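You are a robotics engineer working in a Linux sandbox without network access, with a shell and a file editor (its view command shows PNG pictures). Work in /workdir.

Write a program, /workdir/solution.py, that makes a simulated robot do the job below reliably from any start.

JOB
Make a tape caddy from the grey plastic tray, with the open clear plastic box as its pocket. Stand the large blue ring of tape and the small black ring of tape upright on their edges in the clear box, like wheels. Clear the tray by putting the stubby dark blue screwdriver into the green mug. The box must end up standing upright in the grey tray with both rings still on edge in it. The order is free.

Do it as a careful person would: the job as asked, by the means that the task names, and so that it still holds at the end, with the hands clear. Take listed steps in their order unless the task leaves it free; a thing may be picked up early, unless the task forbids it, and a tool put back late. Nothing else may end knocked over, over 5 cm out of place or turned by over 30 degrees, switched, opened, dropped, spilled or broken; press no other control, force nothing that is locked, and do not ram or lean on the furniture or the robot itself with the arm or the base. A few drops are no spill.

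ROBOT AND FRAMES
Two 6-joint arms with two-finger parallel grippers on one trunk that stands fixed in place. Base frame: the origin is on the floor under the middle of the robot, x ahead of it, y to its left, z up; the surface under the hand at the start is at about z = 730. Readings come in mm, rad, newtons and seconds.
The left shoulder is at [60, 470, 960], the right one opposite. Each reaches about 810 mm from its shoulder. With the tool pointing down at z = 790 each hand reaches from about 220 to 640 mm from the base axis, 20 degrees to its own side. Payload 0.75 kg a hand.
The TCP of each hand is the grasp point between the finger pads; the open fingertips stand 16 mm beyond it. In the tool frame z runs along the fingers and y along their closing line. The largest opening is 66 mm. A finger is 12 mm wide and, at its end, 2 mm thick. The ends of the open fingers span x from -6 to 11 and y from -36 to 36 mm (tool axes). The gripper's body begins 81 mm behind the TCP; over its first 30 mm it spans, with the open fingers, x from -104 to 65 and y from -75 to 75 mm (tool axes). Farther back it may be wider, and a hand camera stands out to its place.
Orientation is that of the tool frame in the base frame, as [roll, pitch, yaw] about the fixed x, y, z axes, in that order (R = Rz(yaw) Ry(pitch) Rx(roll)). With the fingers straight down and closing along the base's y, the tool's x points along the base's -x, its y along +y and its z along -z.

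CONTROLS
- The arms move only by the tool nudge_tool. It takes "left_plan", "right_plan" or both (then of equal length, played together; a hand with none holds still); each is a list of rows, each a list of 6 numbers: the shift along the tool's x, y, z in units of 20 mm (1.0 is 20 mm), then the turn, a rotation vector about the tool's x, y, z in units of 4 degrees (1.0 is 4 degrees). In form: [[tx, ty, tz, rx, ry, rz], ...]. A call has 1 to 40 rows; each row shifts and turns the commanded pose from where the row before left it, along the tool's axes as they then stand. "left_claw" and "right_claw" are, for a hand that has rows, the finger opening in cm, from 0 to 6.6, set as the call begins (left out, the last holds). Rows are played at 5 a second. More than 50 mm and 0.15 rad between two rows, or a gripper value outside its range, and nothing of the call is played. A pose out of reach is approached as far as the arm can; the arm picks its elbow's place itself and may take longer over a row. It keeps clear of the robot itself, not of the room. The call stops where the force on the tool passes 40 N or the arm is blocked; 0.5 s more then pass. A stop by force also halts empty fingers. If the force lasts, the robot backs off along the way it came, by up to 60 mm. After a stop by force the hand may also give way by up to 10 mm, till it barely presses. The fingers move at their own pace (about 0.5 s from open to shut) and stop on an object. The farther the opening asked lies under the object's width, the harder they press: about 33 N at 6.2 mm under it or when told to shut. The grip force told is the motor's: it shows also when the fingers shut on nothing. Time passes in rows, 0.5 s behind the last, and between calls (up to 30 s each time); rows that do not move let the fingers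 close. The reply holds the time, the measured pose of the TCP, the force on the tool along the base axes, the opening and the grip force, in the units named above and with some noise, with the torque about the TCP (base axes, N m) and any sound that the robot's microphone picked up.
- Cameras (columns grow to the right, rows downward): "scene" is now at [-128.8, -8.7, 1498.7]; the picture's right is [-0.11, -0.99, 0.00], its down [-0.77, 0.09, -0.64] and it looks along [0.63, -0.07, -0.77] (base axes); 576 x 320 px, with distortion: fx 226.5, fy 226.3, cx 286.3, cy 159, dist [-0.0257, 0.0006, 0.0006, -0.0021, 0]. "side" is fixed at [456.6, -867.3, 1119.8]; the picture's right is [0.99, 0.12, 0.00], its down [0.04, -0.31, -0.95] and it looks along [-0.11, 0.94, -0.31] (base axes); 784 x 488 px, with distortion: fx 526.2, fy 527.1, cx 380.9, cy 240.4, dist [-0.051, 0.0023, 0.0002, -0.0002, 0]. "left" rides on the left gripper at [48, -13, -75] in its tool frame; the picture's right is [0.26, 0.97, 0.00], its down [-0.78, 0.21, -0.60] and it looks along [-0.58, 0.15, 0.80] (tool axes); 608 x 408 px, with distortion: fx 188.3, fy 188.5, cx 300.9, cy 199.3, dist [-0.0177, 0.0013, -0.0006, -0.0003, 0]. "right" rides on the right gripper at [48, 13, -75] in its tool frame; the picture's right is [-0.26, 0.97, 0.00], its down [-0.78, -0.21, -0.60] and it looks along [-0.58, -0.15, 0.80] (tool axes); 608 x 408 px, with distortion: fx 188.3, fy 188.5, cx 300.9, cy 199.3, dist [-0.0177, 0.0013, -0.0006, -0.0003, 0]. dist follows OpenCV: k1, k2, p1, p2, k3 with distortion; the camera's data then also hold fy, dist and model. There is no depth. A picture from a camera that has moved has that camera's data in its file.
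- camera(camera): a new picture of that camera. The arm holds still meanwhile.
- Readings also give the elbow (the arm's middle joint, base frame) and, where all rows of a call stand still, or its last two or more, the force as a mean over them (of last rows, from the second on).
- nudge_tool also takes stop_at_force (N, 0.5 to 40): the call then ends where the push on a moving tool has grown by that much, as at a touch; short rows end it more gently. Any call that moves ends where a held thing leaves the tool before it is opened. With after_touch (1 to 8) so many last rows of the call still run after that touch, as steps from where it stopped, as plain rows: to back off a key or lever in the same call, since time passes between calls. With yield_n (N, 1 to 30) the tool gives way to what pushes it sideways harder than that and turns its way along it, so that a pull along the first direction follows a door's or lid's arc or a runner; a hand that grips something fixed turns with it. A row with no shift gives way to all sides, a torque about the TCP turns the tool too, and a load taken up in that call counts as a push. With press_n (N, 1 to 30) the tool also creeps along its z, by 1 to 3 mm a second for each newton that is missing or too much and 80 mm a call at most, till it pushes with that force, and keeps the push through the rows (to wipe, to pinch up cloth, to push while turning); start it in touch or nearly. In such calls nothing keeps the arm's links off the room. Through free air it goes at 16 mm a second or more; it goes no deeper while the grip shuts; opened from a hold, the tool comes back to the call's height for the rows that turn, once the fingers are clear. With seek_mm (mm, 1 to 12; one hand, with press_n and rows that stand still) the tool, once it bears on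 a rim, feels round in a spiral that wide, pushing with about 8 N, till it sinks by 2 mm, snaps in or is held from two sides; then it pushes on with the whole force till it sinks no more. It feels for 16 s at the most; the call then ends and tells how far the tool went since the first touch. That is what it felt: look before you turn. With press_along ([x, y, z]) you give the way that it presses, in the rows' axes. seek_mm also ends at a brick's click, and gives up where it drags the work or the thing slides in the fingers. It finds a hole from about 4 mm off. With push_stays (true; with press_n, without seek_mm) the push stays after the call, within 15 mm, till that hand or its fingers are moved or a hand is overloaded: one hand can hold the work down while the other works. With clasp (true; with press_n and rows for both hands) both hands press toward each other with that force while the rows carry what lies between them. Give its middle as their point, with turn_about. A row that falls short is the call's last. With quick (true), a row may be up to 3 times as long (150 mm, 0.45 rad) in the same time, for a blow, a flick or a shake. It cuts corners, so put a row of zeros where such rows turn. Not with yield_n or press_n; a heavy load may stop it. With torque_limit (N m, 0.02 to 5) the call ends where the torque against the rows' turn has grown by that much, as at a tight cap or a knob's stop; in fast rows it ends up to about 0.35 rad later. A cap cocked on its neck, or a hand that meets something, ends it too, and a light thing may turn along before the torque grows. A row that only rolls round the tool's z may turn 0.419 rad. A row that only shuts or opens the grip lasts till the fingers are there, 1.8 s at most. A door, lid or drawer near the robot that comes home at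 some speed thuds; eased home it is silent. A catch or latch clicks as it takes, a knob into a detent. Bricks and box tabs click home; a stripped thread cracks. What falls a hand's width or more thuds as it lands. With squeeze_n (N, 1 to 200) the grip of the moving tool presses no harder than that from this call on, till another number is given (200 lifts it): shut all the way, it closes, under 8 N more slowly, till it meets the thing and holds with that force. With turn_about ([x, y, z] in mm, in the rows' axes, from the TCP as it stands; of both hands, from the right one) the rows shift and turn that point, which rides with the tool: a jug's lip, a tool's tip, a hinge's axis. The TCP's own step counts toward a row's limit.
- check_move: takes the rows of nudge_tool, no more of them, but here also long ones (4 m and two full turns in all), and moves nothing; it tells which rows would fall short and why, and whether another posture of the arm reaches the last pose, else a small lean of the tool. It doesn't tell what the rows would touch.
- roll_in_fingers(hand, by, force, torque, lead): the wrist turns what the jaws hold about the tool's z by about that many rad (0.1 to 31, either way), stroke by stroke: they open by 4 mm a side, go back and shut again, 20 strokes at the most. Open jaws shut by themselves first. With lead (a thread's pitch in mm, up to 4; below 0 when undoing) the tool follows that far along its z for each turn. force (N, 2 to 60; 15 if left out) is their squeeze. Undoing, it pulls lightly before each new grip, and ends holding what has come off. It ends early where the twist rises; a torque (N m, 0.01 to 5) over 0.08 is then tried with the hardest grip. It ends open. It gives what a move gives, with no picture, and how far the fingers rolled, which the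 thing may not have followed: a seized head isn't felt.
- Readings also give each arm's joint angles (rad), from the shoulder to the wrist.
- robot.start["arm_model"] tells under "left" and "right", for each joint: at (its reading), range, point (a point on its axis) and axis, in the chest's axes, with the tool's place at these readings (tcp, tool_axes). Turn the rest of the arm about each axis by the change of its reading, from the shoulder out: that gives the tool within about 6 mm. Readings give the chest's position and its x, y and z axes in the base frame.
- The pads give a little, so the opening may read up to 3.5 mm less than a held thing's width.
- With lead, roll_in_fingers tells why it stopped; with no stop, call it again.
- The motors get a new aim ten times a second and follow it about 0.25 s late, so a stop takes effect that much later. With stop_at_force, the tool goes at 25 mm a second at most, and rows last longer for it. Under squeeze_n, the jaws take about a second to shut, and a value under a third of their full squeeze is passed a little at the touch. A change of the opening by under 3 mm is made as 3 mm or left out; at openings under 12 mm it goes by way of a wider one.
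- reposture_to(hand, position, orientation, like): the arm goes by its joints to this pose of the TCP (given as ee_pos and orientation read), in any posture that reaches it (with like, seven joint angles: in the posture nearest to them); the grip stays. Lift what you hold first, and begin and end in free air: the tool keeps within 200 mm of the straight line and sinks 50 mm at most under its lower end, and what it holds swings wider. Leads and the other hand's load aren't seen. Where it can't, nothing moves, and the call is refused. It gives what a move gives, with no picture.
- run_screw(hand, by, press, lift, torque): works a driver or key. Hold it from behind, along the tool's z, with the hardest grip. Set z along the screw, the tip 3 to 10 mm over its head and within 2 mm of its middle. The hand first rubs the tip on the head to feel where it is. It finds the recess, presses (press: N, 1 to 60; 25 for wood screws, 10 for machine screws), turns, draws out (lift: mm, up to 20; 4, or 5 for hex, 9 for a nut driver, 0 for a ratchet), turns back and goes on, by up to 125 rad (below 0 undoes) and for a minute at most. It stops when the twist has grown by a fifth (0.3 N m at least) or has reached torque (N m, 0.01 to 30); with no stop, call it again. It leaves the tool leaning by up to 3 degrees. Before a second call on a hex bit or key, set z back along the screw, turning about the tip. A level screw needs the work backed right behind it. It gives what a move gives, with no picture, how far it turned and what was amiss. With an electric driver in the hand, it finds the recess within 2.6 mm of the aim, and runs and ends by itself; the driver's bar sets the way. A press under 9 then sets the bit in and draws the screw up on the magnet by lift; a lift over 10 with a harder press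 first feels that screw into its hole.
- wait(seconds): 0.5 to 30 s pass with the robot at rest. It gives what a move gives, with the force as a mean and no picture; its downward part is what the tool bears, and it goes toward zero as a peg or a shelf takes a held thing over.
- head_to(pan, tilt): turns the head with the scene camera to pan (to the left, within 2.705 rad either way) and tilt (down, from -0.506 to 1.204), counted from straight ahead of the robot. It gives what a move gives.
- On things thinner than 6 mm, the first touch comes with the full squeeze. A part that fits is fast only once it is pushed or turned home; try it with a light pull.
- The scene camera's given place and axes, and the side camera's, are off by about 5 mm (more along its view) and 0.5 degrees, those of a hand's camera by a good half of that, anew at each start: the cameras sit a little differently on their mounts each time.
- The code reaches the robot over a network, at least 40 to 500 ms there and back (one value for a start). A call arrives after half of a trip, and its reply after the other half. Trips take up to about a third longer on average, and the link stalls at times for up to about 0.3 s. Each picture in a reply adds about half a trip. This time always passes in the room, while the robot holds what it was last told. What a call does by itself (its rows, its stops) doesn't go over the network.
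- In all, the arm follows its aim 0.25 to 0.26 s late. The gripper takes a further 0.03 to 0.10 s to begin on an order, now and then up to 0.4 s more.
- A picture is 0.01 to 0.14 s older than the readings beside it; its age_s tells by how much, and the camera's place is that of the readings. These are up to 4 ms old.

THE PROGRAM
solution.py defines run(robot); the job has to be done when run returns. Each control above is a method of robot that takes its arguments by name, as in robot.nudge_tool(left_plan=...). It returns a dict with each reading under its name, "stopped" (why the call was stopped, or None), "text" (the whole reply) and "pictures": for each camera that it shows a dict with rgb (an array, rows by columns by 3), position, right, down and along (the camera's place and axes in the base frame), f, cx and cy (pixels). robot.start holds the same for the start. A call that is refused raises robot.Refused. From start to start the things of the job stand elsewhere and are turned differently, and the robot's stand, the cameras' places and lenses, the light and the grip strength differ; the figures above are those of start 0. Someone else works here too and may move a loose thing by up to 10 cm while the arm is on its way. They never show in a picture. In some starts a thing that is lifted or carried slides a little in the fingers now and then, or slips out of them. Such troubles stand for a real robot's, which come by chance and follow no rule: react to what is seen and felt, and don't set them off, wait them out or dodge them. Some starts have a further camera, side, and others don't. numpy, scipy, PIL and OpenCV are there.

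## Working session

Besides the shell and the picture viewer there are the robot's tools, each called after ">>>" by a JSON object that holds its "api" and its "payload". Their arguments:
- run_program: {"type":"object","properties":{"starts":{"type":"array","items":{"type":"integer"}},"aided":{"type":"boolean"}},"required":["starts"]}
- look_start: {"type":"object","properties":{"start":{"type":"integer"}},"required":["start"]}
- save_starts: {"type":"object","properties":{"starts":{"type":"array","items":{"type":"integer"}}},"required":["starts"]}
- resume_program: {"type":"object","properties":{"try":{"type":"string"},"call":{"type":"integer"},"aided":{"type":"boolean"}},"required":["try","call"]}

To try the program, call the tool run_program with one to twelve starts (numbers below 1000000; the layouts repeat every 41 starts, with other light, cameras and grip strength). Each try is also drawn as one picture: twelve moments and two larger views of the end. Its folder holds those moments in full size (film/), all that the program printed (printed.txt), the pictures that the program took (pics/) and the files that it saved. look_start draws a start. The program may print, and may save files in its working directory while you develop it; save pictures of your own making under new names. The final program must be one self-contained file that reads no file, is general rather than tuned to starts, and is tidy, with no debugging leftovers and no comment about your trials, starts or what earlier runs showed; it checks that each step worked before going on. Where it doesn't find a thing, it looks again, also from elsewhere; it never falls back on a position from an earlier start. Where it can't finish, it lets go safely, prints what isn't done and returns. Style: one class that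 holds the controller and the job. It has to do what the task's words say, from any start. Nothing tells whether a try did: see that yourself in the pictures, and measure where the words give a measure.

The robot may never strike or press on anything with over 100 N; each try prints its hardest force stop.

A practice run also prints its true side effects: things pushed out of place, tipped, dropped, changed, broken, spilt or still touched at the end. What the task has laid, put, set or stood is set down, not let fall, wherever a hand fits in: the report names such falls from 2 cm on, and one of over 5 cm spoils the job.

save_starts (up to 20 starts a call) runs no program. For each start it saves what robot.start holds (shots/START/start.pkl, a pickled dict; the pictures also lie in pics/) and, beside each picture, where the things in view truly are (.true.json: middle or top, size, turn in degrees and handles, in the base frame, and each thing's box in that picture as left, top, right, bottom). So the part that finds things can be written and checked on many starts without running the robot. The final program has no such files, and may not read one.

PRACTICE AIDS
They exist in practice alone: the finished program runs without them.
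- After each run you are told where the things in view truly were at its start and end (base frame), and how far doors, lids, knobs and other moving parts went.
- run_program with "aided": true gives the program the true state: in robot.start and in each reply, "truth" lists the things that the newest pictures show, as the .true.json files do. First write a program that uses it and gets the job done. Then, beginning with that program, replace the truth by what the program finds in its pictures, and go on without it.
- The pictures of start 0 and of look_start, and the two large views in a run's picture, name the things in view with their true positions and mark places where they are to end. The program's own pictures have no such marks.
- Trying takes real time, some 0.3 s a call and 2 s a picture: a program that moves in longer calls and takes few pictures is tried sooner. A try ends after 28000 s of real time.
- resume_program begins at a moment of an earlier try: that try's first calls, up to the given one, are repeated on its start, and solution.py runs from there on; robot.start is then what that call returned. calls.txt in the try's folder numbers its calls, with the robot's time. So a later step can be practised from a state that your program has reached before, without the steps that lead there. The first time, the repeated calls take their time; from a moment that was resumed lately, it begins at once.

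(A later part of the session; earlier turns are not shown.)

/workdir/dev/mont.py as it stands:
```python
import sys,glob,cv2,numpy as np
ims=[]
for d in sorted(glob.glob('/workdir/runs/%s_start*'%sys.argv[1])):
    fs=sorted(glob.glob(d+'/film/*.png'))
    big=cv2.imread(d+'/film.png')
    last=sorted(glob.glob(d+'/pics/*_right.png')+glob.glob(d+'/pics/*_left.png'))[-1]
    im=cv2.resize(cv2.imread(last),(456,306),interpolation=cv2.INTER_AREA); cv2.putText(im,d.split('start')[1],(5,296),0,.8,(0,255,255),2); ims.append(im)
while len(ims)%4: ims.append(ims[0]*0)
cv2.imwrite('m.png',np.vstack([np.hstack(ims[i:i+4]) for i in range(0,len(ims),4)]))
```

>>> {"api": "run_program", "payload": {"starts": [360,361,362,363,364,365,366,367,368,369,370,371]}}

```text
start 360: the program ran to its end; ended at 574 s after 249 calls; force stops 0; side effects: none; picture: runs/061_start360/film.png
truly, at the start (base frame, mm): masking tape middle [283.0, 66.0, 742.0], turned -81.0 degrees; spares box top [297.0, -146.0, 734.0], turned 171.0 degrees; insulating tape middle [508.0, -304.0, 739.0], turned -76.0 degrees; stubby screwdriver middle [610.0, -50.0, 750.0], turned -180.0 degrees; mug middle [441.0, 411.0, 777.0], turned -144.0 degrees; spares box middle [297.0, -146.0, 760.0], turned 171.0 degrees; ball tray top [610.0, -50.0, 734.0], turned -90.0 degrees; sponge middle [545.0, 230.0, 746.0]; ball tube cap middle [660.0, 170.0, 868.0], turned -180.0 degrees; lid middle [350.0, -350.0, 748.0], turned -180.0 degrees; ball tube middle [660.0, 170.0, 797.0], turned -180.0 degrees; ball tray middle [610.0, -50.0, 746.0], turned -90.0 degrees; usb stick middle [586.0, -225.0, 734.0], turned -110.0 degrees
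truly, at the end (base frame, mm): masking tape middle [601.0, -32.0, 792.0], turned 2.0 degrees; spares box top [609.0, -49.0, 738.0], turned -1.0 degrees; insulating tape middle [631.0, -62.0, 769.0], turned -180.0 degrees; stubby screwdriver middle [452.0, 430.0, 784.0], turned 121.0 degrees; mug middle [441.0, 411.0, 777.0], turned -144.0 degrees; spares box middle [609.0, -49.0, 764.0], turned -1.0 degrees; ball tray top [611.0, -49.0, 734.0], turned -90.0 degrees; lid middle [350.0, -350.0, 748.0], turned -180.0 degrees
truly, parts that move: space bar slides from 0 (shut) to 1 (open) mm: -0 at the start, -0 to -0 on the way, -0 at the end
there is no way to set the blue ring down
there is no way to set the blue ring down

start 361: the program ran to its end; ended at 506 s after 188 calls; force stops 0; side effects: none; picture: runs/061_start361/film.png
truly, at the start (base frame, mm): masking tape middle [291.0, -9.0, 742.0], turned 160.0 degrees; spares box top [334.0, -230.0, 734.0], turned 49.0 degrees; insulating tape middle [499.0, -295.0, 739.0], turned -60.0 degrees; stubby screwdriver middle [610.0, -150.0, 750.0], turned -180.0 degrees; mug middle [582.0, 329.0, 777.0], turned -141.0 degrees; spares box middle [334.0, -230.0, 760.0], turned 49.0 degrees; ball tray top [610.0, -150.0, 734.0], turned -90.0 degrees; sponge middle [545.0, 130.0, 746.0]; ball tube cap middle [660.0, 70.0, 868.0], turned -180.0 degrees; ball tube middle [660.0, 70.0, 797.0], turned -180.0 degrees; ball tray middle [610.0, -150.0, 746.0], turned -90.0 degrees
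truly, at the end (base frame, mm): masking tape middle [610.0, -162.0, 792.0], turned 0.0 degrees; spares box top [607.0, -147.0, 738.0], turned 179.0 degrees; insulating tape middle [618.0, -132.0, 769.0], turned 178.0 degrees; stubby screwdriver middle [605.0, 341.0, 784.0], turned 37.0 degrees; mug middle [582.0, 329.0, 777.0], turned -141.0 degrees; spares box middle [607.0, -147.0, 764.0], turned 179.0 degrees; ball tray top [611.0, -149.0, 734.0], turned -90.0 degrees; lid middle [350.0, -450.0, 748.0], turned -180.0 degrees
the box is not where it was

start 362: the program ran to its end; ended at 554 s after 200 calls; force stops 0; side effects: none; picture: runs/061_start362/film.png
truly, at the start (base frame, mm): masking tape middle [498.0, -22.0, 742.0], turned 96.0 degrees; spares box top [396.0, -321.0, 734.0], turned -31.0 degrees; insulating tape middle [578.0, -406.0, 739.0], turned -101.0 degrees; stubby screwdriver middle [710.0, -250.0, 750.0], turned -180.0 degrees; mug middle [606.0, 231.0, 777.0], turned 157.0 degrees; spares box middle [396.0, -321.0, 760.0], turned -31.0 degrees; ball tray top [710.0, -250.0, 734.0], turned -90.0 degrees; lid middle [450.0, -550.0, 748.0], turned -180.0 degrees; sponge middle [645.0, 30.0, 746.0]; ball tube cap middle [760.0, -30.0, 868.0], turned -180.0 degrees
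truly, at the end (base frame, mm): masking tape middle [705.0, -259.0, 792.0], turned -11.0 degrees; spares box top [708.0, -245.0, 738.0], turned 170.0 degrees; insulating tape middle [711.0, -234.0, 769.0], turned -5.0 degrees; stubby screwdriver middle [630.0, 228.0, 784.0], turned 31.0 degrees; mug middle [606.0, 231.0, 777.0], turned 157.0 degrees; spares box middle [708.0, -245.0, 764.0], turned 170.0 degrees; ball tray top [710.0, -250.0, 734.0], turned -90.0 degrees; lid middle [450.0, -550.0, 748.0], turned -180.0 degrees
truly, parts that move: top pedestal drawer slides from 0 (shut) to 455 (open) mm: 0 at the start, 0 to 0 on the way, 0 at the end; middle pedestal drawer slides from 0 (shut) to 455 (open) mm: 0 at the start, 0 to 0 on the way, 0 at the end
there is no way to set the blue ring down
there is no way to set the blue ring down

start 363: the program ran to its end; ended at 456 s after 192 calls; force stops 0; side effects: none; picture: runs/061_start363/film.png
truly, at the start (base frame, mm): masking tape middle [331.0, -57.0, 742.0], turned -78.0 degrees; spares box top [356.0, -213.0, 734.0], turned -159.0 degrees; insulating tape middle [492.0, -432.0, 739.0], turned -30.0 degrees; stubby screwdriver middle [610.0, -200.0, 750.0], turned 180.0 degrees; mug middle [572.0, 251.0, 777.0], turned -21.0 degrees; spares box middle [356.0, -213.0, 760.0], turned -159.0 degrees; ball tray top [610.0, -200.0, 734.0], turned -90.0 degrees; lid middle [350.0, -500.0, 748.0], turned 180.0 degrees; ball tray middle [610.0, -200.0, 746.0], turned -90.0 degrees; usb stick middle [586.0, -375.0, 734.0], turned -110.0 degrees; sponge middle [545.0, 80.0, 746.0]; ball tube cap middle [660.0, 20.0, 868.0], turned 180.0 degrees
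truly, at the end (base frame, mm): masking tape middle [617.0, -212.0, 792.0], turned -5.0 degrees; spares box top [606.0, -199.0, 738.0], turned -6.0 degrees; insulating tape middle [607.0, -185.0, 769.0], turned -6.0 degrees; stubby screwdriver middle [561.0, 260.0, 783.0], turned 43.0 degrees; mug middle [572.0, 251.0, 777.0], turned -21.0 degrees; spares box middle [606.0, -199.0, 764.0], turned -6.0 degrees; ball tray top [609.0, -200.0, 734.0], turned -90.0 degrees; lid middle [350.0, -500.0, 748.0], turned 180.0 degrees
truly, parts that move: top pedestal drawer slides from 0 (shut) to 455 (open) mm: 0 at the start, 0 to 0 on the way, 0 at the end; middle pedestal drawer slides from 0 (shut) to 455 (open) mm: 0 at the start, 0 to 0 on the way, 0 at the end; space bar slides from 0 (shut) to 1 (open) mm: -0 at the start, -0 to -0 on the way, -0 at the end
the screwdriver slipped out of the fingers

start 364: the program ran to its end; ended at 444 s after 184 calls; force stops 0; side effects: none; picture: runs/061_start364/film.png
truly, at the start (base frame, mm): masking tape middle [355.0, 111.0, 742.0], turned -20.0 degrees; spares box top [279.0, -247.0, 734.0], turned 94.0 degrees; insulating tape middle [507.0, -363.0, 739.0], turned -72.0 degrees; stubby screwdriver middle [610.0, -150.0, 750.0], turned 180.0 degrees; mug middle [587.0, 264.0, 777.0], turned -24.0 degrees; spares box middle [279.0, -247.0, 760.0], turned 94.0 degrees; ball tray top [610.0, -150.0, 734.0], turned -90.0 degrees; sponge middle [545.0, 130.0, 746.0]; ball tube cap middle [660.0, 70.0, 868.0], turned 180.0 degrees; ball tube middle [660.0, 70.0, 797.0], turned 180.0 degrees; lid middle [350.0, -450.0, 748.0], turned 180.0 degrees; ball tray middle [610.0, -150.0, 746.0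], turned -90.0 degrees; usb stick middle [586.0, -325.0, 734.0], turned -110.0 degrees
truly, at the end (base frame, mm): masking tape middle [607.0, -160.0, 792.0], turned -169.0 degrees; spares box top [599.0, -147.0, 738.0], turned -174.0 degrees; insulating tape middle [589.0, -134.0, 769.0], turned 6.0 degrees; stubby screwdriver middle [575.0, 276.0, 784.0], turned 48.0 degrees; mug middle [587.0, 264.0, 777.0], turned -24.0 degrees; spares box middle [599.0, -147.0, 764.0], turned -174.0 degrees; ball tray top [611.0, -150.0, 734.0], turned -90.0 degrees; lid middle [350.0, -450.0, 748.0], turned 180.0 degrees
truly, parts that move: top pedestal drawer slides from 0 (shut) to 455 (open) mm: 0 at the start, 0 to 0 on the way, 0 at the end; middle pedestal drawer slides from 0 (shut) to 455 (open) mm: 0 at the start, 0 to 0 on the way, 0 at the end; space bar slides from 0 (shut) to 1 (open) mm: -0 at the start, -0 to -0 on the way, -0 at the end
the box has moved

start 365: the program ran to its end; ended at 449 s after 172 calls; force stops 0; side effects: none; picture: runs/061_start365/film.png
truly, at the start (base frame, mm): masking tape middle [359.0, 99.0, 742.0], turned 47.0 degrees; spares box top [367.0, -239.0, 734.0], turned 59.0 degrees; insulating tape middle [515.0, -398.0, 739.0], turned 110.0 degrees; stubby screwdriver middle [610.0, -150.0, 750.0], turned 180.0 degrees; mug middle [527.0, 318.0, 777.0], turned -145.0 degrees; spares box middle [367.0, -239.0, 760.0], turned 59.0 degrees; ball tray top [610.0, -150.0, 734.0], turned -90.0 degrees; sponge middle [545.0, 130.0, 746.0]; ball tube cap middle [660.0, 70.0, 868.0], turned 180.0 degrees; lid middle [350.0, -450.0, 748.0], turned 180.0 degrees
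truly, at the end (base frame, mm): masking tape middle [614.0, -165.0, 794.0], turned 178.0 degrees; spares box top [602.0, -152.0, 738.0], turned 177.0 degrees; insulating tape middle [608.0, -136.0, 769.0], turned -2.0 degrees; stubby screwdriver middle [541.0, 335.0, 784.0], turned 102.0 degrees; mug middle [527.0, 318.0, 777.0], turned -145.0 degrees; spares box middle [602.0, -152.0, 764.0], turned 177.0 degrees; ball tray top [612.0, -150.0, 734.0], turned -90.0 degrees; lid middle [350.0, -450.0, 748.0], turned 180.0 degrees
truly, parts that move: space bar slides from 0 (shut) to 1 (open) mm: -0 at the start, -0 to -0 on the way, -0 at the end

start 366: the program ran to its end; ended at 480 s after 194 calls; force stops 0; side effects: none; picture: runs/061_start366/film.png
truly, at the start (base frame, mm): masking tape middle [405.0, -41.0, 742.0], turned -30.0 degrees; spares box top [403.0, -293.0, 734.0], turned -8.0 degrees; insulating tape middle [589.0, -448.0, 739.0], turned -156.0 degrees; stubby screwdriver middle [660.0, -200.0, 750.0], turned -180.0 degrees; mug middle [566.0, 226.0, 777.0], turned -22.0 degrees; spares box middle [403.0, -293.0, 760.0], turned -8.0 degrees; ball tray top [660.0, -200.0, 734.0], turned -90.0 degrees; sponge middle [595.0, 80.0, 746.0]; ball tube cap middle [710.0, 20.0, 868.0], turned -180.0 degrees; lid middle [400.0, -500.0, 748.0], turned -180.0 degrees; ball tube middle [710.0, 20.0, 797.0], turned -180.0 degrees
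truly, at the end (base frame, mm): masking tape middle [665.0, -207.0, 794.0], turned 172.0 degrees; spares box top [657.0, -190.0, 738.0], turned 169.0 degrees; insulating tape middle [668.0, -179.0, 768.0], turned -3.0 degrees; stubby screwdriver middle [557.0, 236.0, 784.0], turned 37.0 degrees; mug middle [566.0, 226.0, 777.0], turned -22.0 degrees; spares box middle [657.0, -190.0, 764.0], turned 169.0 degrees; ball tray top [660.0, -200.0, 734.0], turned -90.0 degrees; lid middle [400.0, -500.0, 748.0], turned -180.0 degrees
truly, parts that move: top pedestal drawer slides from 0 (shut) to 455 (open) mm: 0 at the start, 0 to 0 on the way, 0 at the end; space bar slides from 0 (shut) to 1 (open) mm: -0 at the start, -0 to -0 on the way, -0 at the end
the blue ring is not where it was

start 367: the program ran to its end; ended at 438 s after 189 calls; force stops 0; side effects: none; picture: runs/061_start367/film.png
truly, at the start (base frame, mm): masking tape middle [350.0, 62.0, 742.0], turned 33.0 degrees; spares box top [385.0, -236.0, 734.0], turned 147.0 degrees; insulating tape middle [433.0, -379.0, 739.0], turned 70.0 degrees; stubby screwdriver middle [610.0, -200.0, 750.0], turned 180.0 degrees; mug middle [460.0, 228.0, 777.0], turned 49.0 degrees; spares box middle [385.0, -236.0, 760.0], turned 147.0 degrees; ball tray top [610.0, -200.0, 734.0], turned -90.0 degrees; sponge middle [545.0, 80.0, 746.0]; ball tube cap middle [660.0, 20.0, 868.0], turned 180.0 degrees; lid middle [350.0, -500.0, 748.0], turned 180.0 degrees; usb stick middle [586.0, -375.0, 734.0], turned -110.0 degrees; ball tube middle [660.0, 20.0, 797.0], turned 180.0 degrees; ball tray middle [610.0, -200.0, 746.0], turned -90.0 degrees
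truly, at the end (base frame, mm): masking tape middle [607.0, -209.0, 794.0], turned 177.0 degrees; spares box top [610.0, -197.0, 738.0], turned -3.0 degrees; insulating tape middle [590.0, -182.0, 769.0], turned 178.0 degrees; stubby screwdriver middle [454.0, 223.0, 784.0], turned 49.0 degrees; mug middle [460.0, 228.0, 777.0], turned 49.0 degrees; spares box middle [610.0, -197.0, 764.0], turned -3.0 degrees; ball tray top [609.0, -202.0, 734.0], turned -90.0 degrees; lid middle [350.0, -500.0, 748.0], turned 180.0 degrees
truly, parts that move: space bar slides from 0 (shut) to 1 (open) mm: -0 at the start, -0 to -0 on the way, -0 at the end
the blue ring is not where it was

start 368: the program ran to its end; ended at 523 s after 191 calls; force stops 0; side effects: none; picture: runs/061_start368/film.png
truly, at the start (base frame, mm): masking tape middle [336.0, -71.0, 742.0], turned 76.0 degrees; spares box top [405.0, -262.0, 734.0], turned -114.0 degrees; insulating tape middle [441.0, -417.0, 739.0], turned -3.0 degrees; stubby screwdriver middle [610.0, -250.0, 750.0], turned 180.0 degrees; mug middle [481.0, 163.0, 777.0], turned 12.0 degrees; spares box middle [405.0, -262.0, 760.0], turned -114.0 degrees; ball tray top [610.0, -250.0, 734.0], turned -90.0 degrees; sponge middle [545.0, 30.0, 746.0]; lid middle [350.0, -550.0, 748.0], turned 180.0 degrees; ball tube cap middle [660.0, -30.0, 868.0], turned 180.0 degrees; ball tube middle [660.0, -30.0, 797.0], turned 180.0 degrees; usb stick middle [586.0, -425.0, 734.0], turned -110.0 degrees
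truly, at the end (base frame, mm): masking tape middle [606.0, -261.0, 794.0], turned -179.0 degrees; spares box top [609.0, -250.0, 738.0], turned 0.0 degrees; insulating tape middle [603.0, -233.0, 769.0], turned 1.0 degrees; stubby screwdriver middle [469.0, 168.0, 784.0], turned 55.0 degrees; mug middle [481.0, 163.0, 777.0], turned 12.0 degrees; spares box middle [609.0, -250.0, 764.0], turned 0.0 degrees; ball tray top [610.0, -251.0, 734.0], turned -90.0 degrees; lid middle [350.0, -550.0, 748.0], turned 180.0 degrees
the black ring slipped out of the fingers

start 369: the program ran to its end; ended at 462 s after 175 calls; force stops 0; side effects: none; picture: runs/061_start369/film.png
truly, at the start (base frame, mm): masking tape middle [373.0, -71.0, 742.0], turned -7.0 degrees; spares box top [298.0, -250.0, 734.0], turned 57.0 degrees; insulating tape middle [502.0, -343.0, 739.0], turned -41.0 degrees; stubby screwdriver middle [610.0, -200.0, 750.0], turned 180.0 degrees; mug middle [494.0, 270.0, 777.0], turned -113.0 degrees; spares box middle [298.0, -250.0, 760.0], turned 57.0 degrees; ball tray top [610.0, -200.0, 734.0], turned -90.0 degrees; sponge middle [545.0, 80.0, 746.0]; ball tube cap middle [660.0, 20.0, 868.0], turned 180.0 degrees; lid middle [350.0, -500.0, 748.0], turned 180.0 degrees
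truly, at the end (base frame, mm): masking tape middle [613.0, -207.0, 792.0], turned -180.0 degrees; spares box top [606.0, -196.0, 738.0], turned 179.0 degrees; insulating tape middle [604.0, -178.0, 769.0], turned -178.0 degrees; stubby screwdriver middle [509.0, 287.0, 784.0], turned 7.0 degrees; mug middle [494.0, 270.0, 777.0], turned -113.0 degrees; spares box middle [606.0, -196.0, 764.0], turned 179.0 degrees; ball tray top [610.0, -201.0, 734.0], turned -90.0 degrees; lid middle [350.0, -500.0, 748.0], turned 180.0 degrees

start 370: the program ran to its end; ended at 440 s after 170 calls; force stops 0; side effects: none; picture: runs/061_start370/film.png
truly, at the start (base frame, mm): masking tape middle [466.0, -44.0, 742.0], turned -12.0 degrees; spares box top [472.0, -245.0, 734.0], turned 89.0 degrees; insulating tape middle [545.0, -378.0, 739.0], turned 6.0 degrees; stubby screwdriver middle [660.0, -200.0, 750.0], turned 180.0 degrees; mug middle [493.0, 242.0, 777.0], turned -153.0 degrees; spares box middle [472.0, -245.0, 760.0], turned 89.0 degrees; ball tray top [660.0, -200.0, 734.0], turned -90.0 degrees; sponge middle [595.0, 80.0, 746.0]; ball tube cap middle [710.0, 20.0, 868.0], turned 180.0 degrees; lid middle [400.0, -500.0, 748.0], turned 180.0 degrees; ball tube middle [710.0, 20.0, 797.0], turned 180.0 degrees
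truly, at the end (base frame, mm): masking tape middle [659.0, -207.0, 792.0], turned 179.0 degrees; spares box top [654.0, -193.0, 738.0], turned 176.0 degrees; insulating tape middle [651.0, -178.0, 769.0], turned 177.0 degrees; stubby screwdriver middle [514.0, 254.0, 784.0], turned 32.0 degrees; mug middle [493.0, 242.0, 777.0], turned -153.0 degrees; spares box middle [654.0, -193.0, 764.0], turned 176.0 degrees; ball tray top [663.0, -199.0, 734.0], turned -90.0 degrees; lid middle [400.0, -500.0, 748.0], turned 180.0 degrees
truly, parts that move: top pedestal drawer slides from 0 (shut) to 455 (open) mm: 0 at the start, 0 to 0 on the way, 0 at the end

start 371: the program ran to its end; ended at 514 s after 192 calls; force stops 0; side effects: none; picture: runs/061_start371/film.png
truly, at the start (base frame, mm): masking tape middle [356.0, -128.0, 742.0], turned 95.0 degrees; spares box top [320.0, -395.0, 734.0], turned 18.0 degrees; insulating tape middle [496.0, -394.0, 739.0], turned 116.0 degrees; stubby screwdriver middle [610.0, -250.0, 750.0], turned -180.0 degrees; mug middle [548.0, 201.0, 777.0], turned 80.0 degrees; spares box middle [320.0, -395.0, 760.0], turned 18.0 degrees; ball tray top [610.0, -250.0, 734.0], turned -90.0 degrees; sponge middle [545.0, 30.0, 746.0]; ball tube cap middle [660.0, -30.0, 868.0], turned -180.0 degrees; lid middle [350.0, -550.0, 748.0], turned -180.0 degrees; ball tube middle [660.0, -30.0, 797.0], turned -180.0 degrees
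truly, at the end (base frame, mm): masking tape middle [594.0, -260.0, 792.0], turned 171.0 degrees; spares box top [604.0, -249.0, 738.0], turned 174.0 degrees; insulating tape middle [619.0, -236.0, 769.0], turned -6.0 degrees; stubby screwdriver middle [552.0, 185.0, 784.0], turned 27.0 degrees; mug middle [548.0, 200.0, 777.0], turned 80.0 degrees; spares box middle [604.0, -249.0, 764.0], turned 174.0 degrees; ball tray top [610.0, -250.0, 734.0], turned -90.0 degrees; lid middle [350.0, -550.0, 748.0], turned -180.0 degrees
the screwdriver slipped out of the fingers
```

```bash
cd /workdir/dev; python3 mont.py 061
```

```text
(no output)
```

View /workdir/dev/m.png

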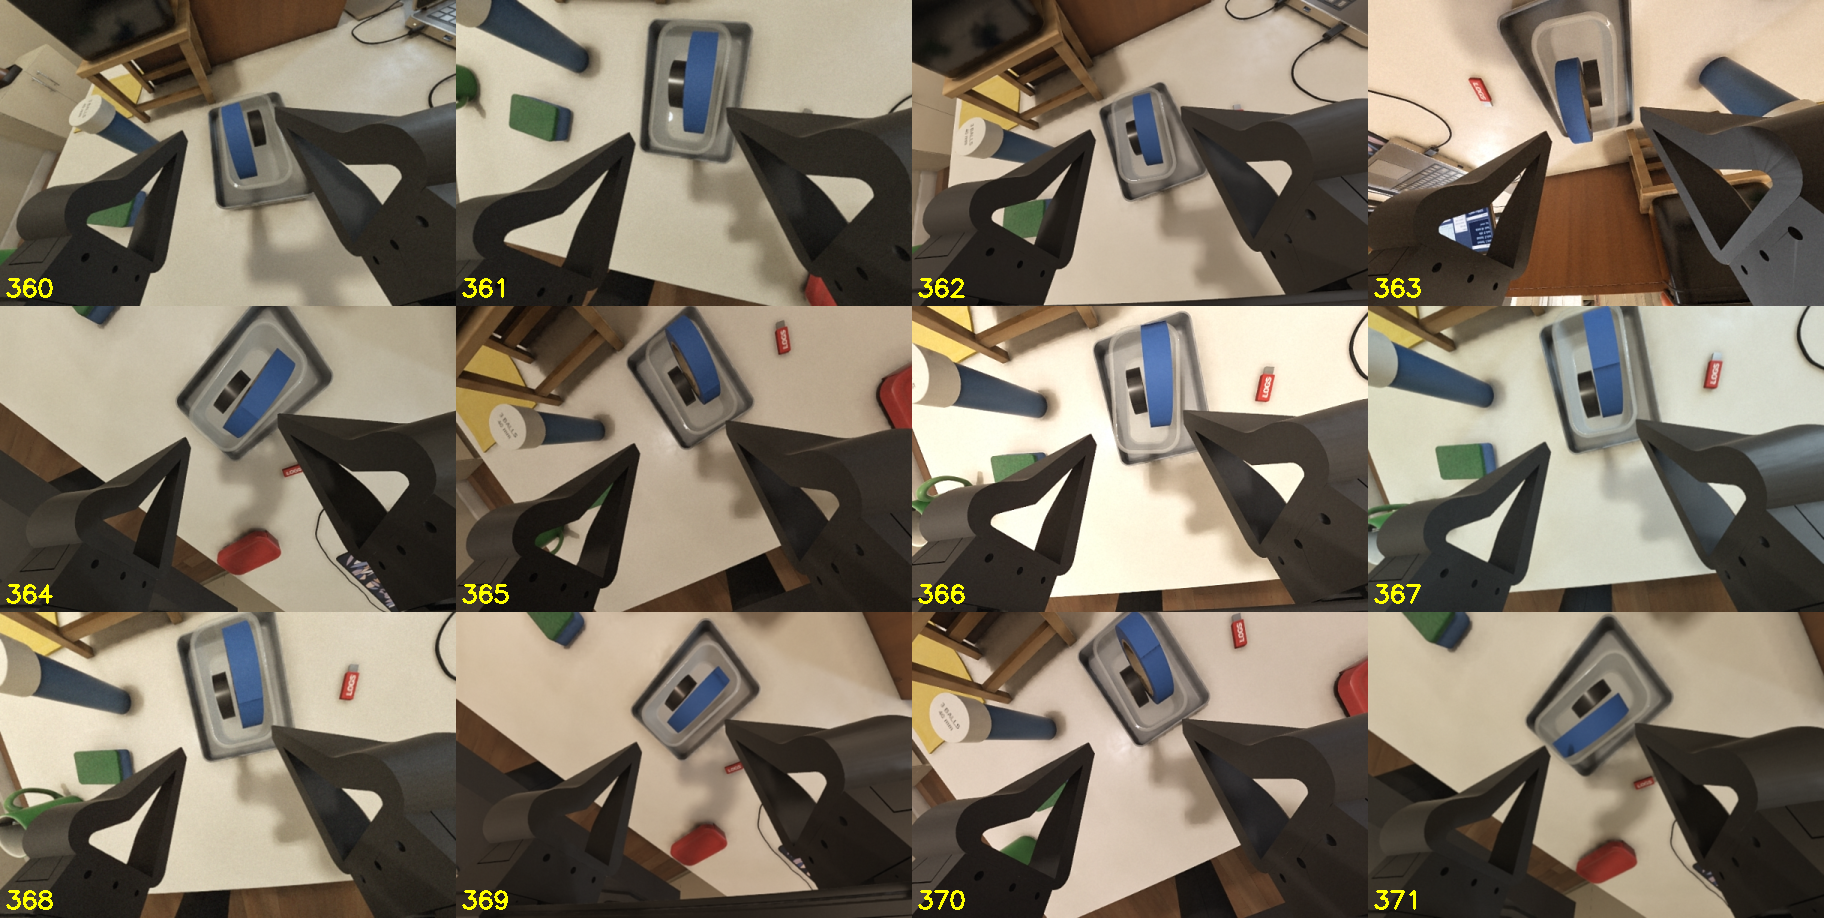

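>>> {"api": "run_program", "payload": {"starts": [372,373,374,375,376,377,378,379,380,381,382,383]}}

```text
start 372: the program ran to its end; ended at 1858 s after 802 calls; force stops 0; side effects: sponge tipped; sponge was pushed out of place; picture: runs/062_start372/film.png
truly, at the start (base frame, mm): masking tape middle [367.0, -42.0, 742.0], turned -169.0 degrees; spares box top [385.0, -282.0, 734.0], turned -178.0 degrees; insulating tape middle [503.0, -388.0, 739.0], turned -114.0 degrees; stubby screwdriver middle [610.0, -150.0, 750.0], turned -180.0 degrees; mug middle [468.0, 299.0, 777.0], turned -22.0 degrees; spares box middle [385.0, -282.0, 760.0], turned -178.0 degrees; ball tray top [610.0, -150.0, 734.0], turned -90.0 degrees; lid middle [350.0, -450.0, 748.0], turned -180.0 degrees; usb stick middle [586.0, -325.0, 734.0], turned -110.0 degrees; sponge middle [545.0, 130.0, 746.0]; ball tube cap middle [660.0, 70.0, 868.0], turned -180.0 degrees; ball tray middle [610.0, -150.0, 746.0], turned -90.0 degrees
truly, at the end (base frame, mm): masking tape middle [612.0, -152.0, 794.0], turned 178.0 degrees; spares box top [607.0, -142.0, 738.0], turned -2.0 degrees; insulating tape middle [419.0, -263.0, 739.0], turned 37.0 degrees; stubby screwdriver middle [446.0, 300.0, 784.0], turned -136.0 degrees; mug middle [468.0, 299.0, 777.0], turned -22.0 degrees; spares box middle [607.0, -142.0, 764.0], turned -2.0 degrees; ball tray top [613.0, -145.0, 734.0], turned -91.0 degrees; lid middle [350.0, -450.0, 748.0], turned -180.0 degrees
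truly, parts that move: space bar slides from 0 (shut) to 1 (open) mm: -0 at the start, -0 to -0 on the way, -0 at the end
the screwdriver slipped out of the fingers
the screwdriver slipped out of the fingers
the screwdriver slipped out of the fingers
the black ring slipped out of the fingers
the black ring slipped out of the fingers
the screwdriver slipped out of the fingers
the screwdriver has moved
something is in the way of the screwdriver
something is in the way of the screwdriver
not done: the black ring is not seen to stand in the box

start 373: the program ran to its end; ended at 449 s after 176 calls; force stops 0; side effects: none; picture: runs/062_start373/film.png
truly, at the start (base frame, mm): masking tape middle [363.0, -60.0, 742.0], turned -8.0 degrees; spares box top [418.0, -317.0, 734.0], turned 129.0 degrees; insulating tape middle [554.0, -397.0, 739.0], turned 87.0 degrees; stubby screwdriver middle [660.0, -200.0, 750.0], turned 180.0 degrees; mug middle [570.0, 249.0, 777.0], turned -6.0 degrees; spares box middle [418.0, -317.0, 760.0], turned 129.0 degrees; ball tray top [660.0, -200.0, 734.0], turned -90.0 degrees; sponge middle [595.0, 80.0, 746.0]; ball tube cap middle [710.0, 20.0, 868.0], turned 180.0 degrees; ball tube middle [710.0, 20.0, 797.0], turned 180.0 degrees; lid middle [400.0, -500.0, 748.0], turned 180.0 degrees
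truly, at the end (base frame, mm): masking tape middle [660.0, -210.0, 792.0], turned 171.0 degrees; spares box top [657.0, -192.0, 738.0], turned -9.0 degrees; insulating tape middle [661.0, -182.0, 769.0], turned 175.0 degrees; stubby screwdriver middle [557.0, 255.0, 783.0], turned 47.0 degrees; mug middle [570.0, 249.0, 777.0], turned -6.0 degrees; spares box middle [657.0, -192.0, 764.0], turned -9.0 degrees; ball tray top [660.0, -201.0, 734.0], turned -90.0 degrees; lid middle [400.0, -500.0, 748.0], turned 180.0 degrees
truly, parts that move: top pedestal drawer slides from 0 (shut) to 455 (open) mm: 0 at the start, 0 to 0 on the way, 0 at the end

start 374: the program ran to its end; ended at 477 s after 199 calls; force stops 0; side effects: none; picture: runs/062_start374/film.png
truly, at the start (base frame, mm): masking tape middle [364.0, 10.0, 742.0], turned -22.0 degrees; spares box top [411.0, -330.0, 734.0], turned 114.0 degrees; insulating tape middle [586.0, -450.0, 739.0], turned -86.0 degrees; stubby screwdriver middle [660.0, -200.0, 750.0], turned 180.0 degrees; mug middle [574.0, 236.0, 777.0], turned -94.0 degrees; spares box middle [411.0, -330.0, 760.0], turned 114.0 degrees; ball tray top [660.0, -200.0, 734.0], turned -90.0 degrees; lid middle [400.0, -500.0, 748.0], turned 180.0 degrees; sponge middle [595.0, 80.0, 746.0]; ball tube cap middle [710.0, 20.0, 868.0], turned 180.0 degrees; usb stick middle [636.0, -375.0, 734.0], turned -110.0 degrees; ball tube middle [710.0, 20.0, 797.0], turned 180.0 degrees
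truly, at the end (base frame, mm): masking tape middle [649.0, -204.0, 794.0], turned 173.0 degrees; spares box top [654.0, -193.0, 738.0], turned -11.0 degrees; insulating tape middle [665.0, -181.0, 768.0], turned -6.0 degrees; stubby screwdriver middle [583.0, 256.0, 783.0], turned 34.0 degrees; mug middle [574.0, 236.0, 777.0], turned -94.0 degrees; spares box middle [654.0, -193.0, 764.0], turned -11.0 degrees; ball tray top [661.0, -200.0, 734.0], turned -90.0 degrees; lid middle [400.0, -500.0, 748.0], turned 180.0 degrees
truly, parts that move: top pedestal drawer slides from 0 (shut) to 455 (open) mm: 0 at the start, 0 to 0 on the way, 0 at the end; middle pedestal drawer slides from 0 (shut) to 455 (open) mm: 0 at the start, 0 to 0 on the way, 0 at the end; space bar slides from 0 (shut) to 1 (open) mm: -0 at the start, -0 to -0 on the way, -0 at the end
the screwdriver is not where it was

start 375: the program ran to its end; ended at 463 s after 197 calls; force stops 0; side effects: none; picture: runs/062_start375/film.png
truly, at the start (base frame, mm): masking tape middle [444.0, 79.0, 742.0], turned 89.0 degrees; spares box top [365.0, -247.0, 734.0], turned 100.0 degrees; insulating tape middle [536.0, -449.0, 739.0], turned 75.0 degrees; stubby screwdriver middle [660.0, -200.0, 750.0], turned 180.0 degrees; mug middle [574.0, 229.0, 777.0], turned 171.0 degrees; spares box middle [365.0, -247.0, 760.0], turned 100.0 degrees; ball tray top [660.0, -200.0, 734.0], turned -90.0 degrees; sponge middle [595.0, 80.0, 746.0]; ball tube cap middle [710.0, 20.0, 868.0], turned 180.0 degrees; lid middle [400.0, -500.0, 748.0], turned 180.0 degrees; ball tube middle [710.0, 20.0, 797.0], turned 180.0 degrees
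truly, at the end (base frame, mm): masking tape middle [671.0, -209.0, 794.0], turned 5.0 degrees; spares box top [662.0, -193.0, 738.0], turned -3.0 degrees; insulating tape middle [664.0, -181.0, 769.0], turned -178.0 degrees; stubby screwdriver middle [599.0, 233.0, 784.0], turned 64.0 degrees; mug middle [574.0, 229.0, 777.0], turned 171.0 degrees; spares box middle [662.0, -193.0, 764.0], turned -3.0 degrees; ball tray top [659.0, -202.0, 734.0], turned -90.0 degrees; lid middle [400.0, -500.0, 748.0], turned 180.0 degrees
truly, parts that move: top pedestal drawer slides from 0 (shut) to 455 (open) mm: 0 at the start, 0 to 0 on the way, 0 at the end; space bar slides from 0 (shut) to 1 (open) mm: -0 at the start, -0 to -0 on the way, -0 at the end
the black ring slipped out of the fingers

start 376: the program ran to its end; ended at 457 s after 173 calls; force stops 0; side effects: none; picture: runs/062_start376/film.png
truly, at the start (base frame, mm): masking tape middle [338.0, 87.0, 742.0], turned -145.0 degrees; spares box top [356.0, -195.0, 734.0], turned -12.0 degrees; insulating tape middle [579.0, -401.0, 739.0], turned 44.0 degrees; stubby screwdriver middle [610.0, -150.0, 750.0], turned 180.0 degrees; mug middle [499.0, 303.0, 777.0], turned 158.0 degrees; spares box middle [356.0, -195.0, 760.0], turned -12.0 degrees; ball tray top [610.0, -150.0, 734.0], turned -90.0 degrees; lid middle [350.0, -450.0, 748.0], turned 180.0 degrees; sponge middle [545.0, 130.0, 746.0]; ball tube cap middle [660.0, 70.0, 868.0], turned 180.0 degrees; usb stick middle [586.0, -325.0, 734.0], turned -110.0 degrees; ball tray middle [610.0, -150.0, 746.0], turned -90.0 degrees; ball tube middle [660.0, 70.0, 797.0], turned 180.0 degrees
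truly, at the end (base frame, mm): masking tape middle [623.0, -154.0, 794.0], turned -1.0 degrees; spares box top [608.0, -144.0, 738.0], turned 180.0 degrees; insulating tape middle [606.0, -129.0, 769.0], turned -179.0 degrees; stubby screwdriver middle [517.0, 303.0, 783.0], turned 80.0 degrees; mug middle [499.0, 303.0, 777.0], turned 157.0 degrees; spares box middle [608.0, -144.0, 764.0], turned 180.0 degrees; ball tray top [609.0, -151.0, 734.0], turned -90.0 degrees; lid middle [350.0, -450.0, 748.0], turned 180.0 degrees
truly, parts that move: space bar slides from 0 (shut) to 1 (open) mm: -0 at the start, -0 to -0 on the way, -0 at the end; laptop lid turns from 0 (shut) to 135 (open) degrees: 122.3 at the start, 122.3 to 122.3 on the way, 122.3 at the end

start 377: the program ran to its end; ended at 453 s after 178 calls; force stops 0; side effects: none; picture: runs/062_start377/film.png
truly, at the start (base frame, mm): masking tape middle [335.0, -43.0, 742.0], turned -95.0 degrees; spares box top [364.0, -228.0, 734.0], turned 170.0 degrees; insulating tape middle [499.0, -351.0, 739.0], turned 123.0 degrees; stubby screwdriver middle [660.0, -200.0, 750.0], turned 180.0 degrees; mug middle [533.0, 225.0, 777.0], turned -56.0 degrees; spares box middle [364.0, -228.0, 760.0], turned 170.0 degrees; ball tray top [660.0, -200.0, 734.0], turned -90.0 degrees; sponge middle [595.0, 80.0, 746.0]; ball tube cap middle [710.0, 20.0, 868.0], turned 180.0 degrees; lid middle [400.0, -500.0, 748.0], turned 180.0 degrees; ball tube middle [710.0, 20.0, 797.0], turned 180.0 degrees; usb stick middle [636.0, -375.0, 734.0], turned -110.0 degrees; ball tray middle [660.0, -200.0, 746.0], turned -90.0 degrees
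truly, at the end (base frame, mm): masking tape middle [666.0, -213.0, 792.0], turned 0.0 degrees; spares box top [655.0, -200.0, 738.0], turned 0.0 degrees; insulating tape middle [622.0, -186.0, 769.0], turned -179.0 degrees; stubby screwdriver middle [527.0, 250.0, 784.0], turned 60.0 degrees; mug middle [533.0, 225.0, 777.0], turned -56.0 degrees; spares box middle [655.0, -200.0, 764.0], turned 0.0 degrees; ball tray top [659.0, -202.0, 734.0], turned -90.0 degrees; lid middle [400.0, -500.0, 748.0], turned 180.0 degrees
truly, parts that move: top pedestal drawer slides from 0 (shut) to 455 (open) mm: 0 at the start, 0 to 0 on the way, 0 at the end

start 378: the program ran to its end; ended at 507 s after 208 calls; force stops 0; side effects: none; picture: runs/062_start378/film.png
truly, at the start (base frame, mm): masking tape middle [354.0, -35.0, 742.0], turned 68.0 degrees; spares box top [384.0, -266.0, 734.0], turned 102.0 degrees; insulating tape middle [503.0, -284.0, 739.0], turned 160.0 degrees; stubby screwdriver middle [660.0, -150.0, 750.0], turned 180.0 degrees; mug middle [596.0, 310.0, 777.0], turned 69.0 degrees; spares box middle [384.0, -266.0, 760.0], turned 102.0 degrees; ball tray top [660.0, -150.0, 734.0], turned -90.0 degrees; sponge middle [595.0, 130.0, 746.0]; ball tube cap middle [710.0, 70.0, 868.0], turned 180.0 degrees; ball tube middle [710.0, 70.0, 797.0], turned 180.0 degrees
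truly, at the end (base frame, mm): masking tape middle [641.0, -162.0, 792.0], turned 9.0 degrees; spares box top [647.0, -146.0, 738.0], turned -171.0 degrees; insulating tape middle [631.0, -138.0, 769.0], turned -164.0 degrees; stubby screwdriver middle [596.0, 301.0, 784.0], turned 45.0 degrees; mug middle [596.0, 310.0, 777.0], turned 69.0 degrees; spares box middle [647.0, -146.0, 764.0], turned -171.0 degrees; ball tray top [660.0, -151.0, 734.0], turned -90.0 degrees; lid middle [400.0, -450.0, 748.0], turned 180.0 degrees
truly, parts that move: top pedestal drawer slides from 0 (shut) to 455 (open) mm: 0 at the start, 0 to 0 on the way, 0 at the end
there is no way to set the blue ring down
there is no way to set the blue ring down

start 379: the program ran to its end; ended at 440 s after 174 calls; force stops 0; side effects: none; picture: runs/062_start379/film.png
truly, at the start (base frame, mm): masking tape middle [416.0, 27.0, 742.0], turned 2.0 degrees; spares box top [367.0, -190.0, 734.0], turned 10.0 degrees; insulating tape middle [453.0, -355.0, 739.0], turned 159.0 degrees; stubby screwdriver middle [660.0, -200.0, 750.0], turned 180.0 degrees; mug middle [523.0, 306.0, 777.0], turned -155.0 degrees; spares box middle [367.0, -190.0, 760.0], turned 10.0 degrees; ball tray top [660.0, -200.0, 734.0], turned -90.0 degrees; sponge middle [595.0, 80.0, 746.0]; ball tube cap middle [710.0, 20.0, 868.0], turned 180.0 degrees; lid middle [400.0, -500.0, 748.0], turned 180.0 degrees; ball tube middle [710.0, 20.0, 797.0], turned 180.0 degrees
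truly, at the end (base frame, mm): masking tape middle [654.0, -209.0, 792.0], turned 174.0 degrees; spares box top [655.0, -194.0, 738.0], turned 171.0 degrees; insulating tape middle [659.0, -182.0, 769.0], turned 176.0 degrees; stubby screwdriver middle [542.0, 321.0, 784.0], turned 87.0 degrees; mug middle [523.0, 306.0, 777.0], turned -155.0 degrees; spares box middle [655.0, -194.0, 764.0], turned 171.0 degrees; ball tray top [659.0, -201.0, 734.0], turned -90.0 degrees; lid middle [400.0, -500.0, 748.0], turned 180.0 degrees
truly, parts that move: top pedestal drawer slides from 0 (shut) to 455 (open) mm: 0 at the start, 0 to 0 on the way, 0 at the end; middle pedestal drawer slides from 0 (shut) to 455 (open) mm: 0 at the start, 0 to 0 on the way, 0 at the end

start 380: the program ran to its end; ended at 400 s after 169 calls; force stops 0; side effects: none; picture: runs/062_start380/film.png
truly, at the start (base frame, mm): masking tape middle [412.0, -15.0, 742.0], turned 71.0 degrees; spares box top [345.0, -277.0, 734.0], turned 159.0 degrees; insulating tape middle [450.0, -408.0, 739.0], turned -9.0 degrees; stubby screwdriver middle [660.0, -250.0, 750.0], turned -180.0 degrees; mug middle [640.0, 204.0, 777.0], turned -147.0 degrees; spares box middle [345.0, -277.0, 760.0], turned 159.0 degrees; ball tray top [660.0, -250.0, 734.0], turned -90.0 degrees; sponge middle [595.0, 30.0, 746.0]; lid middle [400.0, -550.0, 748.0], turned -180.0 degrees; ball tube cap middle [710.0, -30.0, 868.0], turned -180.0 degrees; usb stick middle [636.0, -425.0, 734.0], turned -110.0 degrees; ball tray middle [660.0, -250.0, 746.0], turned -90.0 degrees; ball tube middle [710.0, -30.0, 797.0], turned -180.0 degrees
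truly, at the end (base frame, mm): masking tape middle [669.0, -259.0, 792.0], turned 177.0 degrees; spares box top [656.0, -245.0, 738.0], turned -8.0 degrees; insulating tape middle [664.0, -229.0, 769.0], turned 7.0 degrees; stubby screwdriver middle [610.0, 198.0, 784.0], turned 6.0 degrees; mug middle [586.0, 185.0, 777.0], turned -146.0 degrees; spares box middle [656.0, -245.0, 764.0], turned -8.0 degrees; ball tray top [662.0, -250.0, 734.0], turned -90.0 degrees; lid middle [400.0, -550.0, 748.0], turned -180.0 degrees
truly, parts that move: top pedestal drawer slides from 0 (shut) to 455 (open) mm: 0 at the start, 0 to 0 on the way, 0 at the end

start 381: the program ran to its end; ended at 431 s after 183 calls; force stops 0; side effects: none; picture: runs/062_start381/film.png
truly, at the start (base frame, mm): masking tape middle [402.0, -13.0, 742.0], turned -47.0 degrees; spares box top [373.0, -283.0, 734.0], turned -140.0 degrees; insulating tape middle [514.0, -433.0, 739.0], turned -112.0 degrees; stubby screwdriver middle [660.0, -250.0, 750.0], turned 180.0 degrees; mug middle [630.0, 214.0, 777.0], turned -16.0 degrees; spares box middle [373.0, -283.0, 760.0], turned -140.0 degrees; ball tray top [660.0, -250.0, 734.0], turned -90.0 degrees; sponge middle [595.0, 30.0, 746.0]; ball tube cap middle [710.0, -30.0, 868.0], turned 180.0 degrees; ball tube middle [710.0, -30.0, 797.0], turned 180.0 degrees
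truly, at the end (base frame, mm): masking tape middle [661.0, -259.0, 794.0], turned 169.0 degrees; spares box top [658.0, -247.0, 738.0], turned -6.0 degrees; insulating tape middle [662.0, -234.0, 769.0], turned -7.0 degrees; stubby screwdriver middle [621.0, 224.0, 784.0], turned 44.0 degrees; mug middle [630.0, 214.0, 777.0], turned -14.0 degrees; spares box middle [658.0, -247.0, 764.0], turned -6.0 degrees; ball tray top [660.0, -250.0, 734.0], turned -90.0 degrees; lid middle [400.0, -550.0, 748.0], turned 180.0 degrees
truly, parts that move: top pedestal drawer slides from 0 (shut) to 455 (open) mm: 0 at the start, 0 to 0 on the way, 0 at the end; middle pedestal drawer slides from 0 (shut) to 455 (open) mm: 0 at the start, 0 to 0 on the way, 0 at the end

start 382: the program ran to its end; ended at 465 s after 179 calls; force stops 0; side effects: none; picture: runs/062_start382/film.png
truly, at the start (base frame, mm): masking tape middle [465.0, -38.0, 742.0], turned -86.0 degrees; spares box top [345.0, -190.0, 734.0], turned -180.0 degrees; insulating tape middle [539.0, -281.0, 739.0], turned -106.0 degrees; stubby screwdriver middle [660.0, -150.0, 750.0], turned -180.0 degrees; mug middle [517.0, 309.0, 777.0], turned 170.0 degrees; spares box middle [345.0, -190.0, 760.0], turned -180.0 degrees; ball tray top [660.0, -150.0, 734.0], turned -90.0 degrees; sponge middle [595.0, 130.0, 746.0]; lid middle [400.0, -450.0, 748.0], turned -180.0 degrees; ball tube cap middle [710.0, 70.0, 868.0], turned -180.0 degrees; ball tube middle [710.0, 70.0, 797.0], turned -180.0 degrees; usb stick middle [636.0, -325.0, 734.0], turned -110.0 degrees
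truly, at the end (base frame, mm): masking tape middle [654.0, -154.0, 792.0], turned 175.0 degrees; spares box top [653.0, -140.0, 738.0], turned -7.0 degrees; insulating tape middle [661.0, -128.0, 769.0], turned -2.0 degrees; stubby screwdriver middle [540.0, 312.0, 784.0], turned 74.0 degrees; mug middle [518.0, 309.0, 777.0], turned 170.0 degrees; spares box middle [653.0, -140.0, 764.0], turned -7.0 degrees; ball tray top [661.0, -150.0, 734.0], turned -90.0 degrees; lid middle [400.0, -450.0, 748.0], turned -180.0 degrees
truly, parts that move: top pedestal drawer slides from 0 (shut) to 455 (open) mm: 0 at the start, 0 to 0 on the way, 0 at the end

start 383: the program ran to its end; ended at 402 s after 173 calls; force stops 0; side effects: none; picture: runs/062_start383/film.png
truly, at the start (base frame, mm): masking tape middle [361.0, 87.0, 742.0], turned 153.0 degrees; spares box top [364.0, -288.0, 734.0], turned -136.0 degrees; insulating tape middle [500.0, -436.0, 739.0], turned 80.0 degrees; stubby screwdriver middle [610.0, -200.0, 750.0], turned -180.0 degrees; mug middle [564.0, 228.0, 777.0], turned -41.0 degrees; spares box middle [364.0, -288.0, 760.0], turned -136.0 degrees; ball tray top [610.0, -200.0, 734.0], turned -90.0 degrees; sponge middle [545.0, 80.0, 746.0]; ball tube cap middle [660.0, 20.0, 868.0], turned -180.0 degrees
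truly, at the end (base frame, mm): masking tape middle [610.0, -205.0, 792.0], turned -1.0 degrees; spares box top [606.0, -195.0, 738.0], turned -3.0 degrees; insulating tape middle [602.0, -180.0, 769.0], turned 177.0 degrees; stubby screwdriver middle [555.0, 249.0, 784.0], turned 66.0 degrees; mug middle [564.0, 228.0, 777.0], turned -41.0 degrees; spares box middle [606.0, -195.0, 764.0], turned -3.0 degrees; ball tray top [610.0, -200.0, 734.0], turned -90.0 degrees; lid middle [350.0, -500.0, 748.0], turned -180.0 degrees
truly, parts that move: space bar slides from 0 (shut) to 1 (open) mm: -0 at the start, -0 to -0 on the way, -0 at the end
```

```bash
cd /workdir/dev; python3 mont.py 062; cp m.png m062.png; cat > mq.py <<'EOF'
import glob,cv2,numpy as np,os,sys
d='/workdir/runs/062_start372/'
fs=[f for f in sorted(glob.glob(d+'pics/*.png'),key=lambda f:int(os.path.basename(f).split('_')[0])) if not os.path.basename(f).startswith('000')]
calls=[l.split() for l in open(d+'calls.txt')]; cams=[(c[0],c[1]) for c in calls if c[-1]=='camera']
print(len(fs),len(cams))
idx=np.linspace(int(sys.argv[1]),min(int(sys.argv[2]),len(fs)-1),30).round().astype(int); ims=[]
for i in idx:
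    im=cv2.resize(cv2.imread(fs[i]),(365,245),interpolation=cv2.INTER_AREA); cv2.putText(im,'#%d call %s %ss'%(i,*cams[i]),(5,238),0,.5,(0,255,255),2); ims.append(im)
cv2.imwrite('m.png',np.vstack([np.hstack(ims[i:i+5]) for i in range(0,30,5)]))
EOF
python3 mq.py 12 300
```

```text
199 199
```

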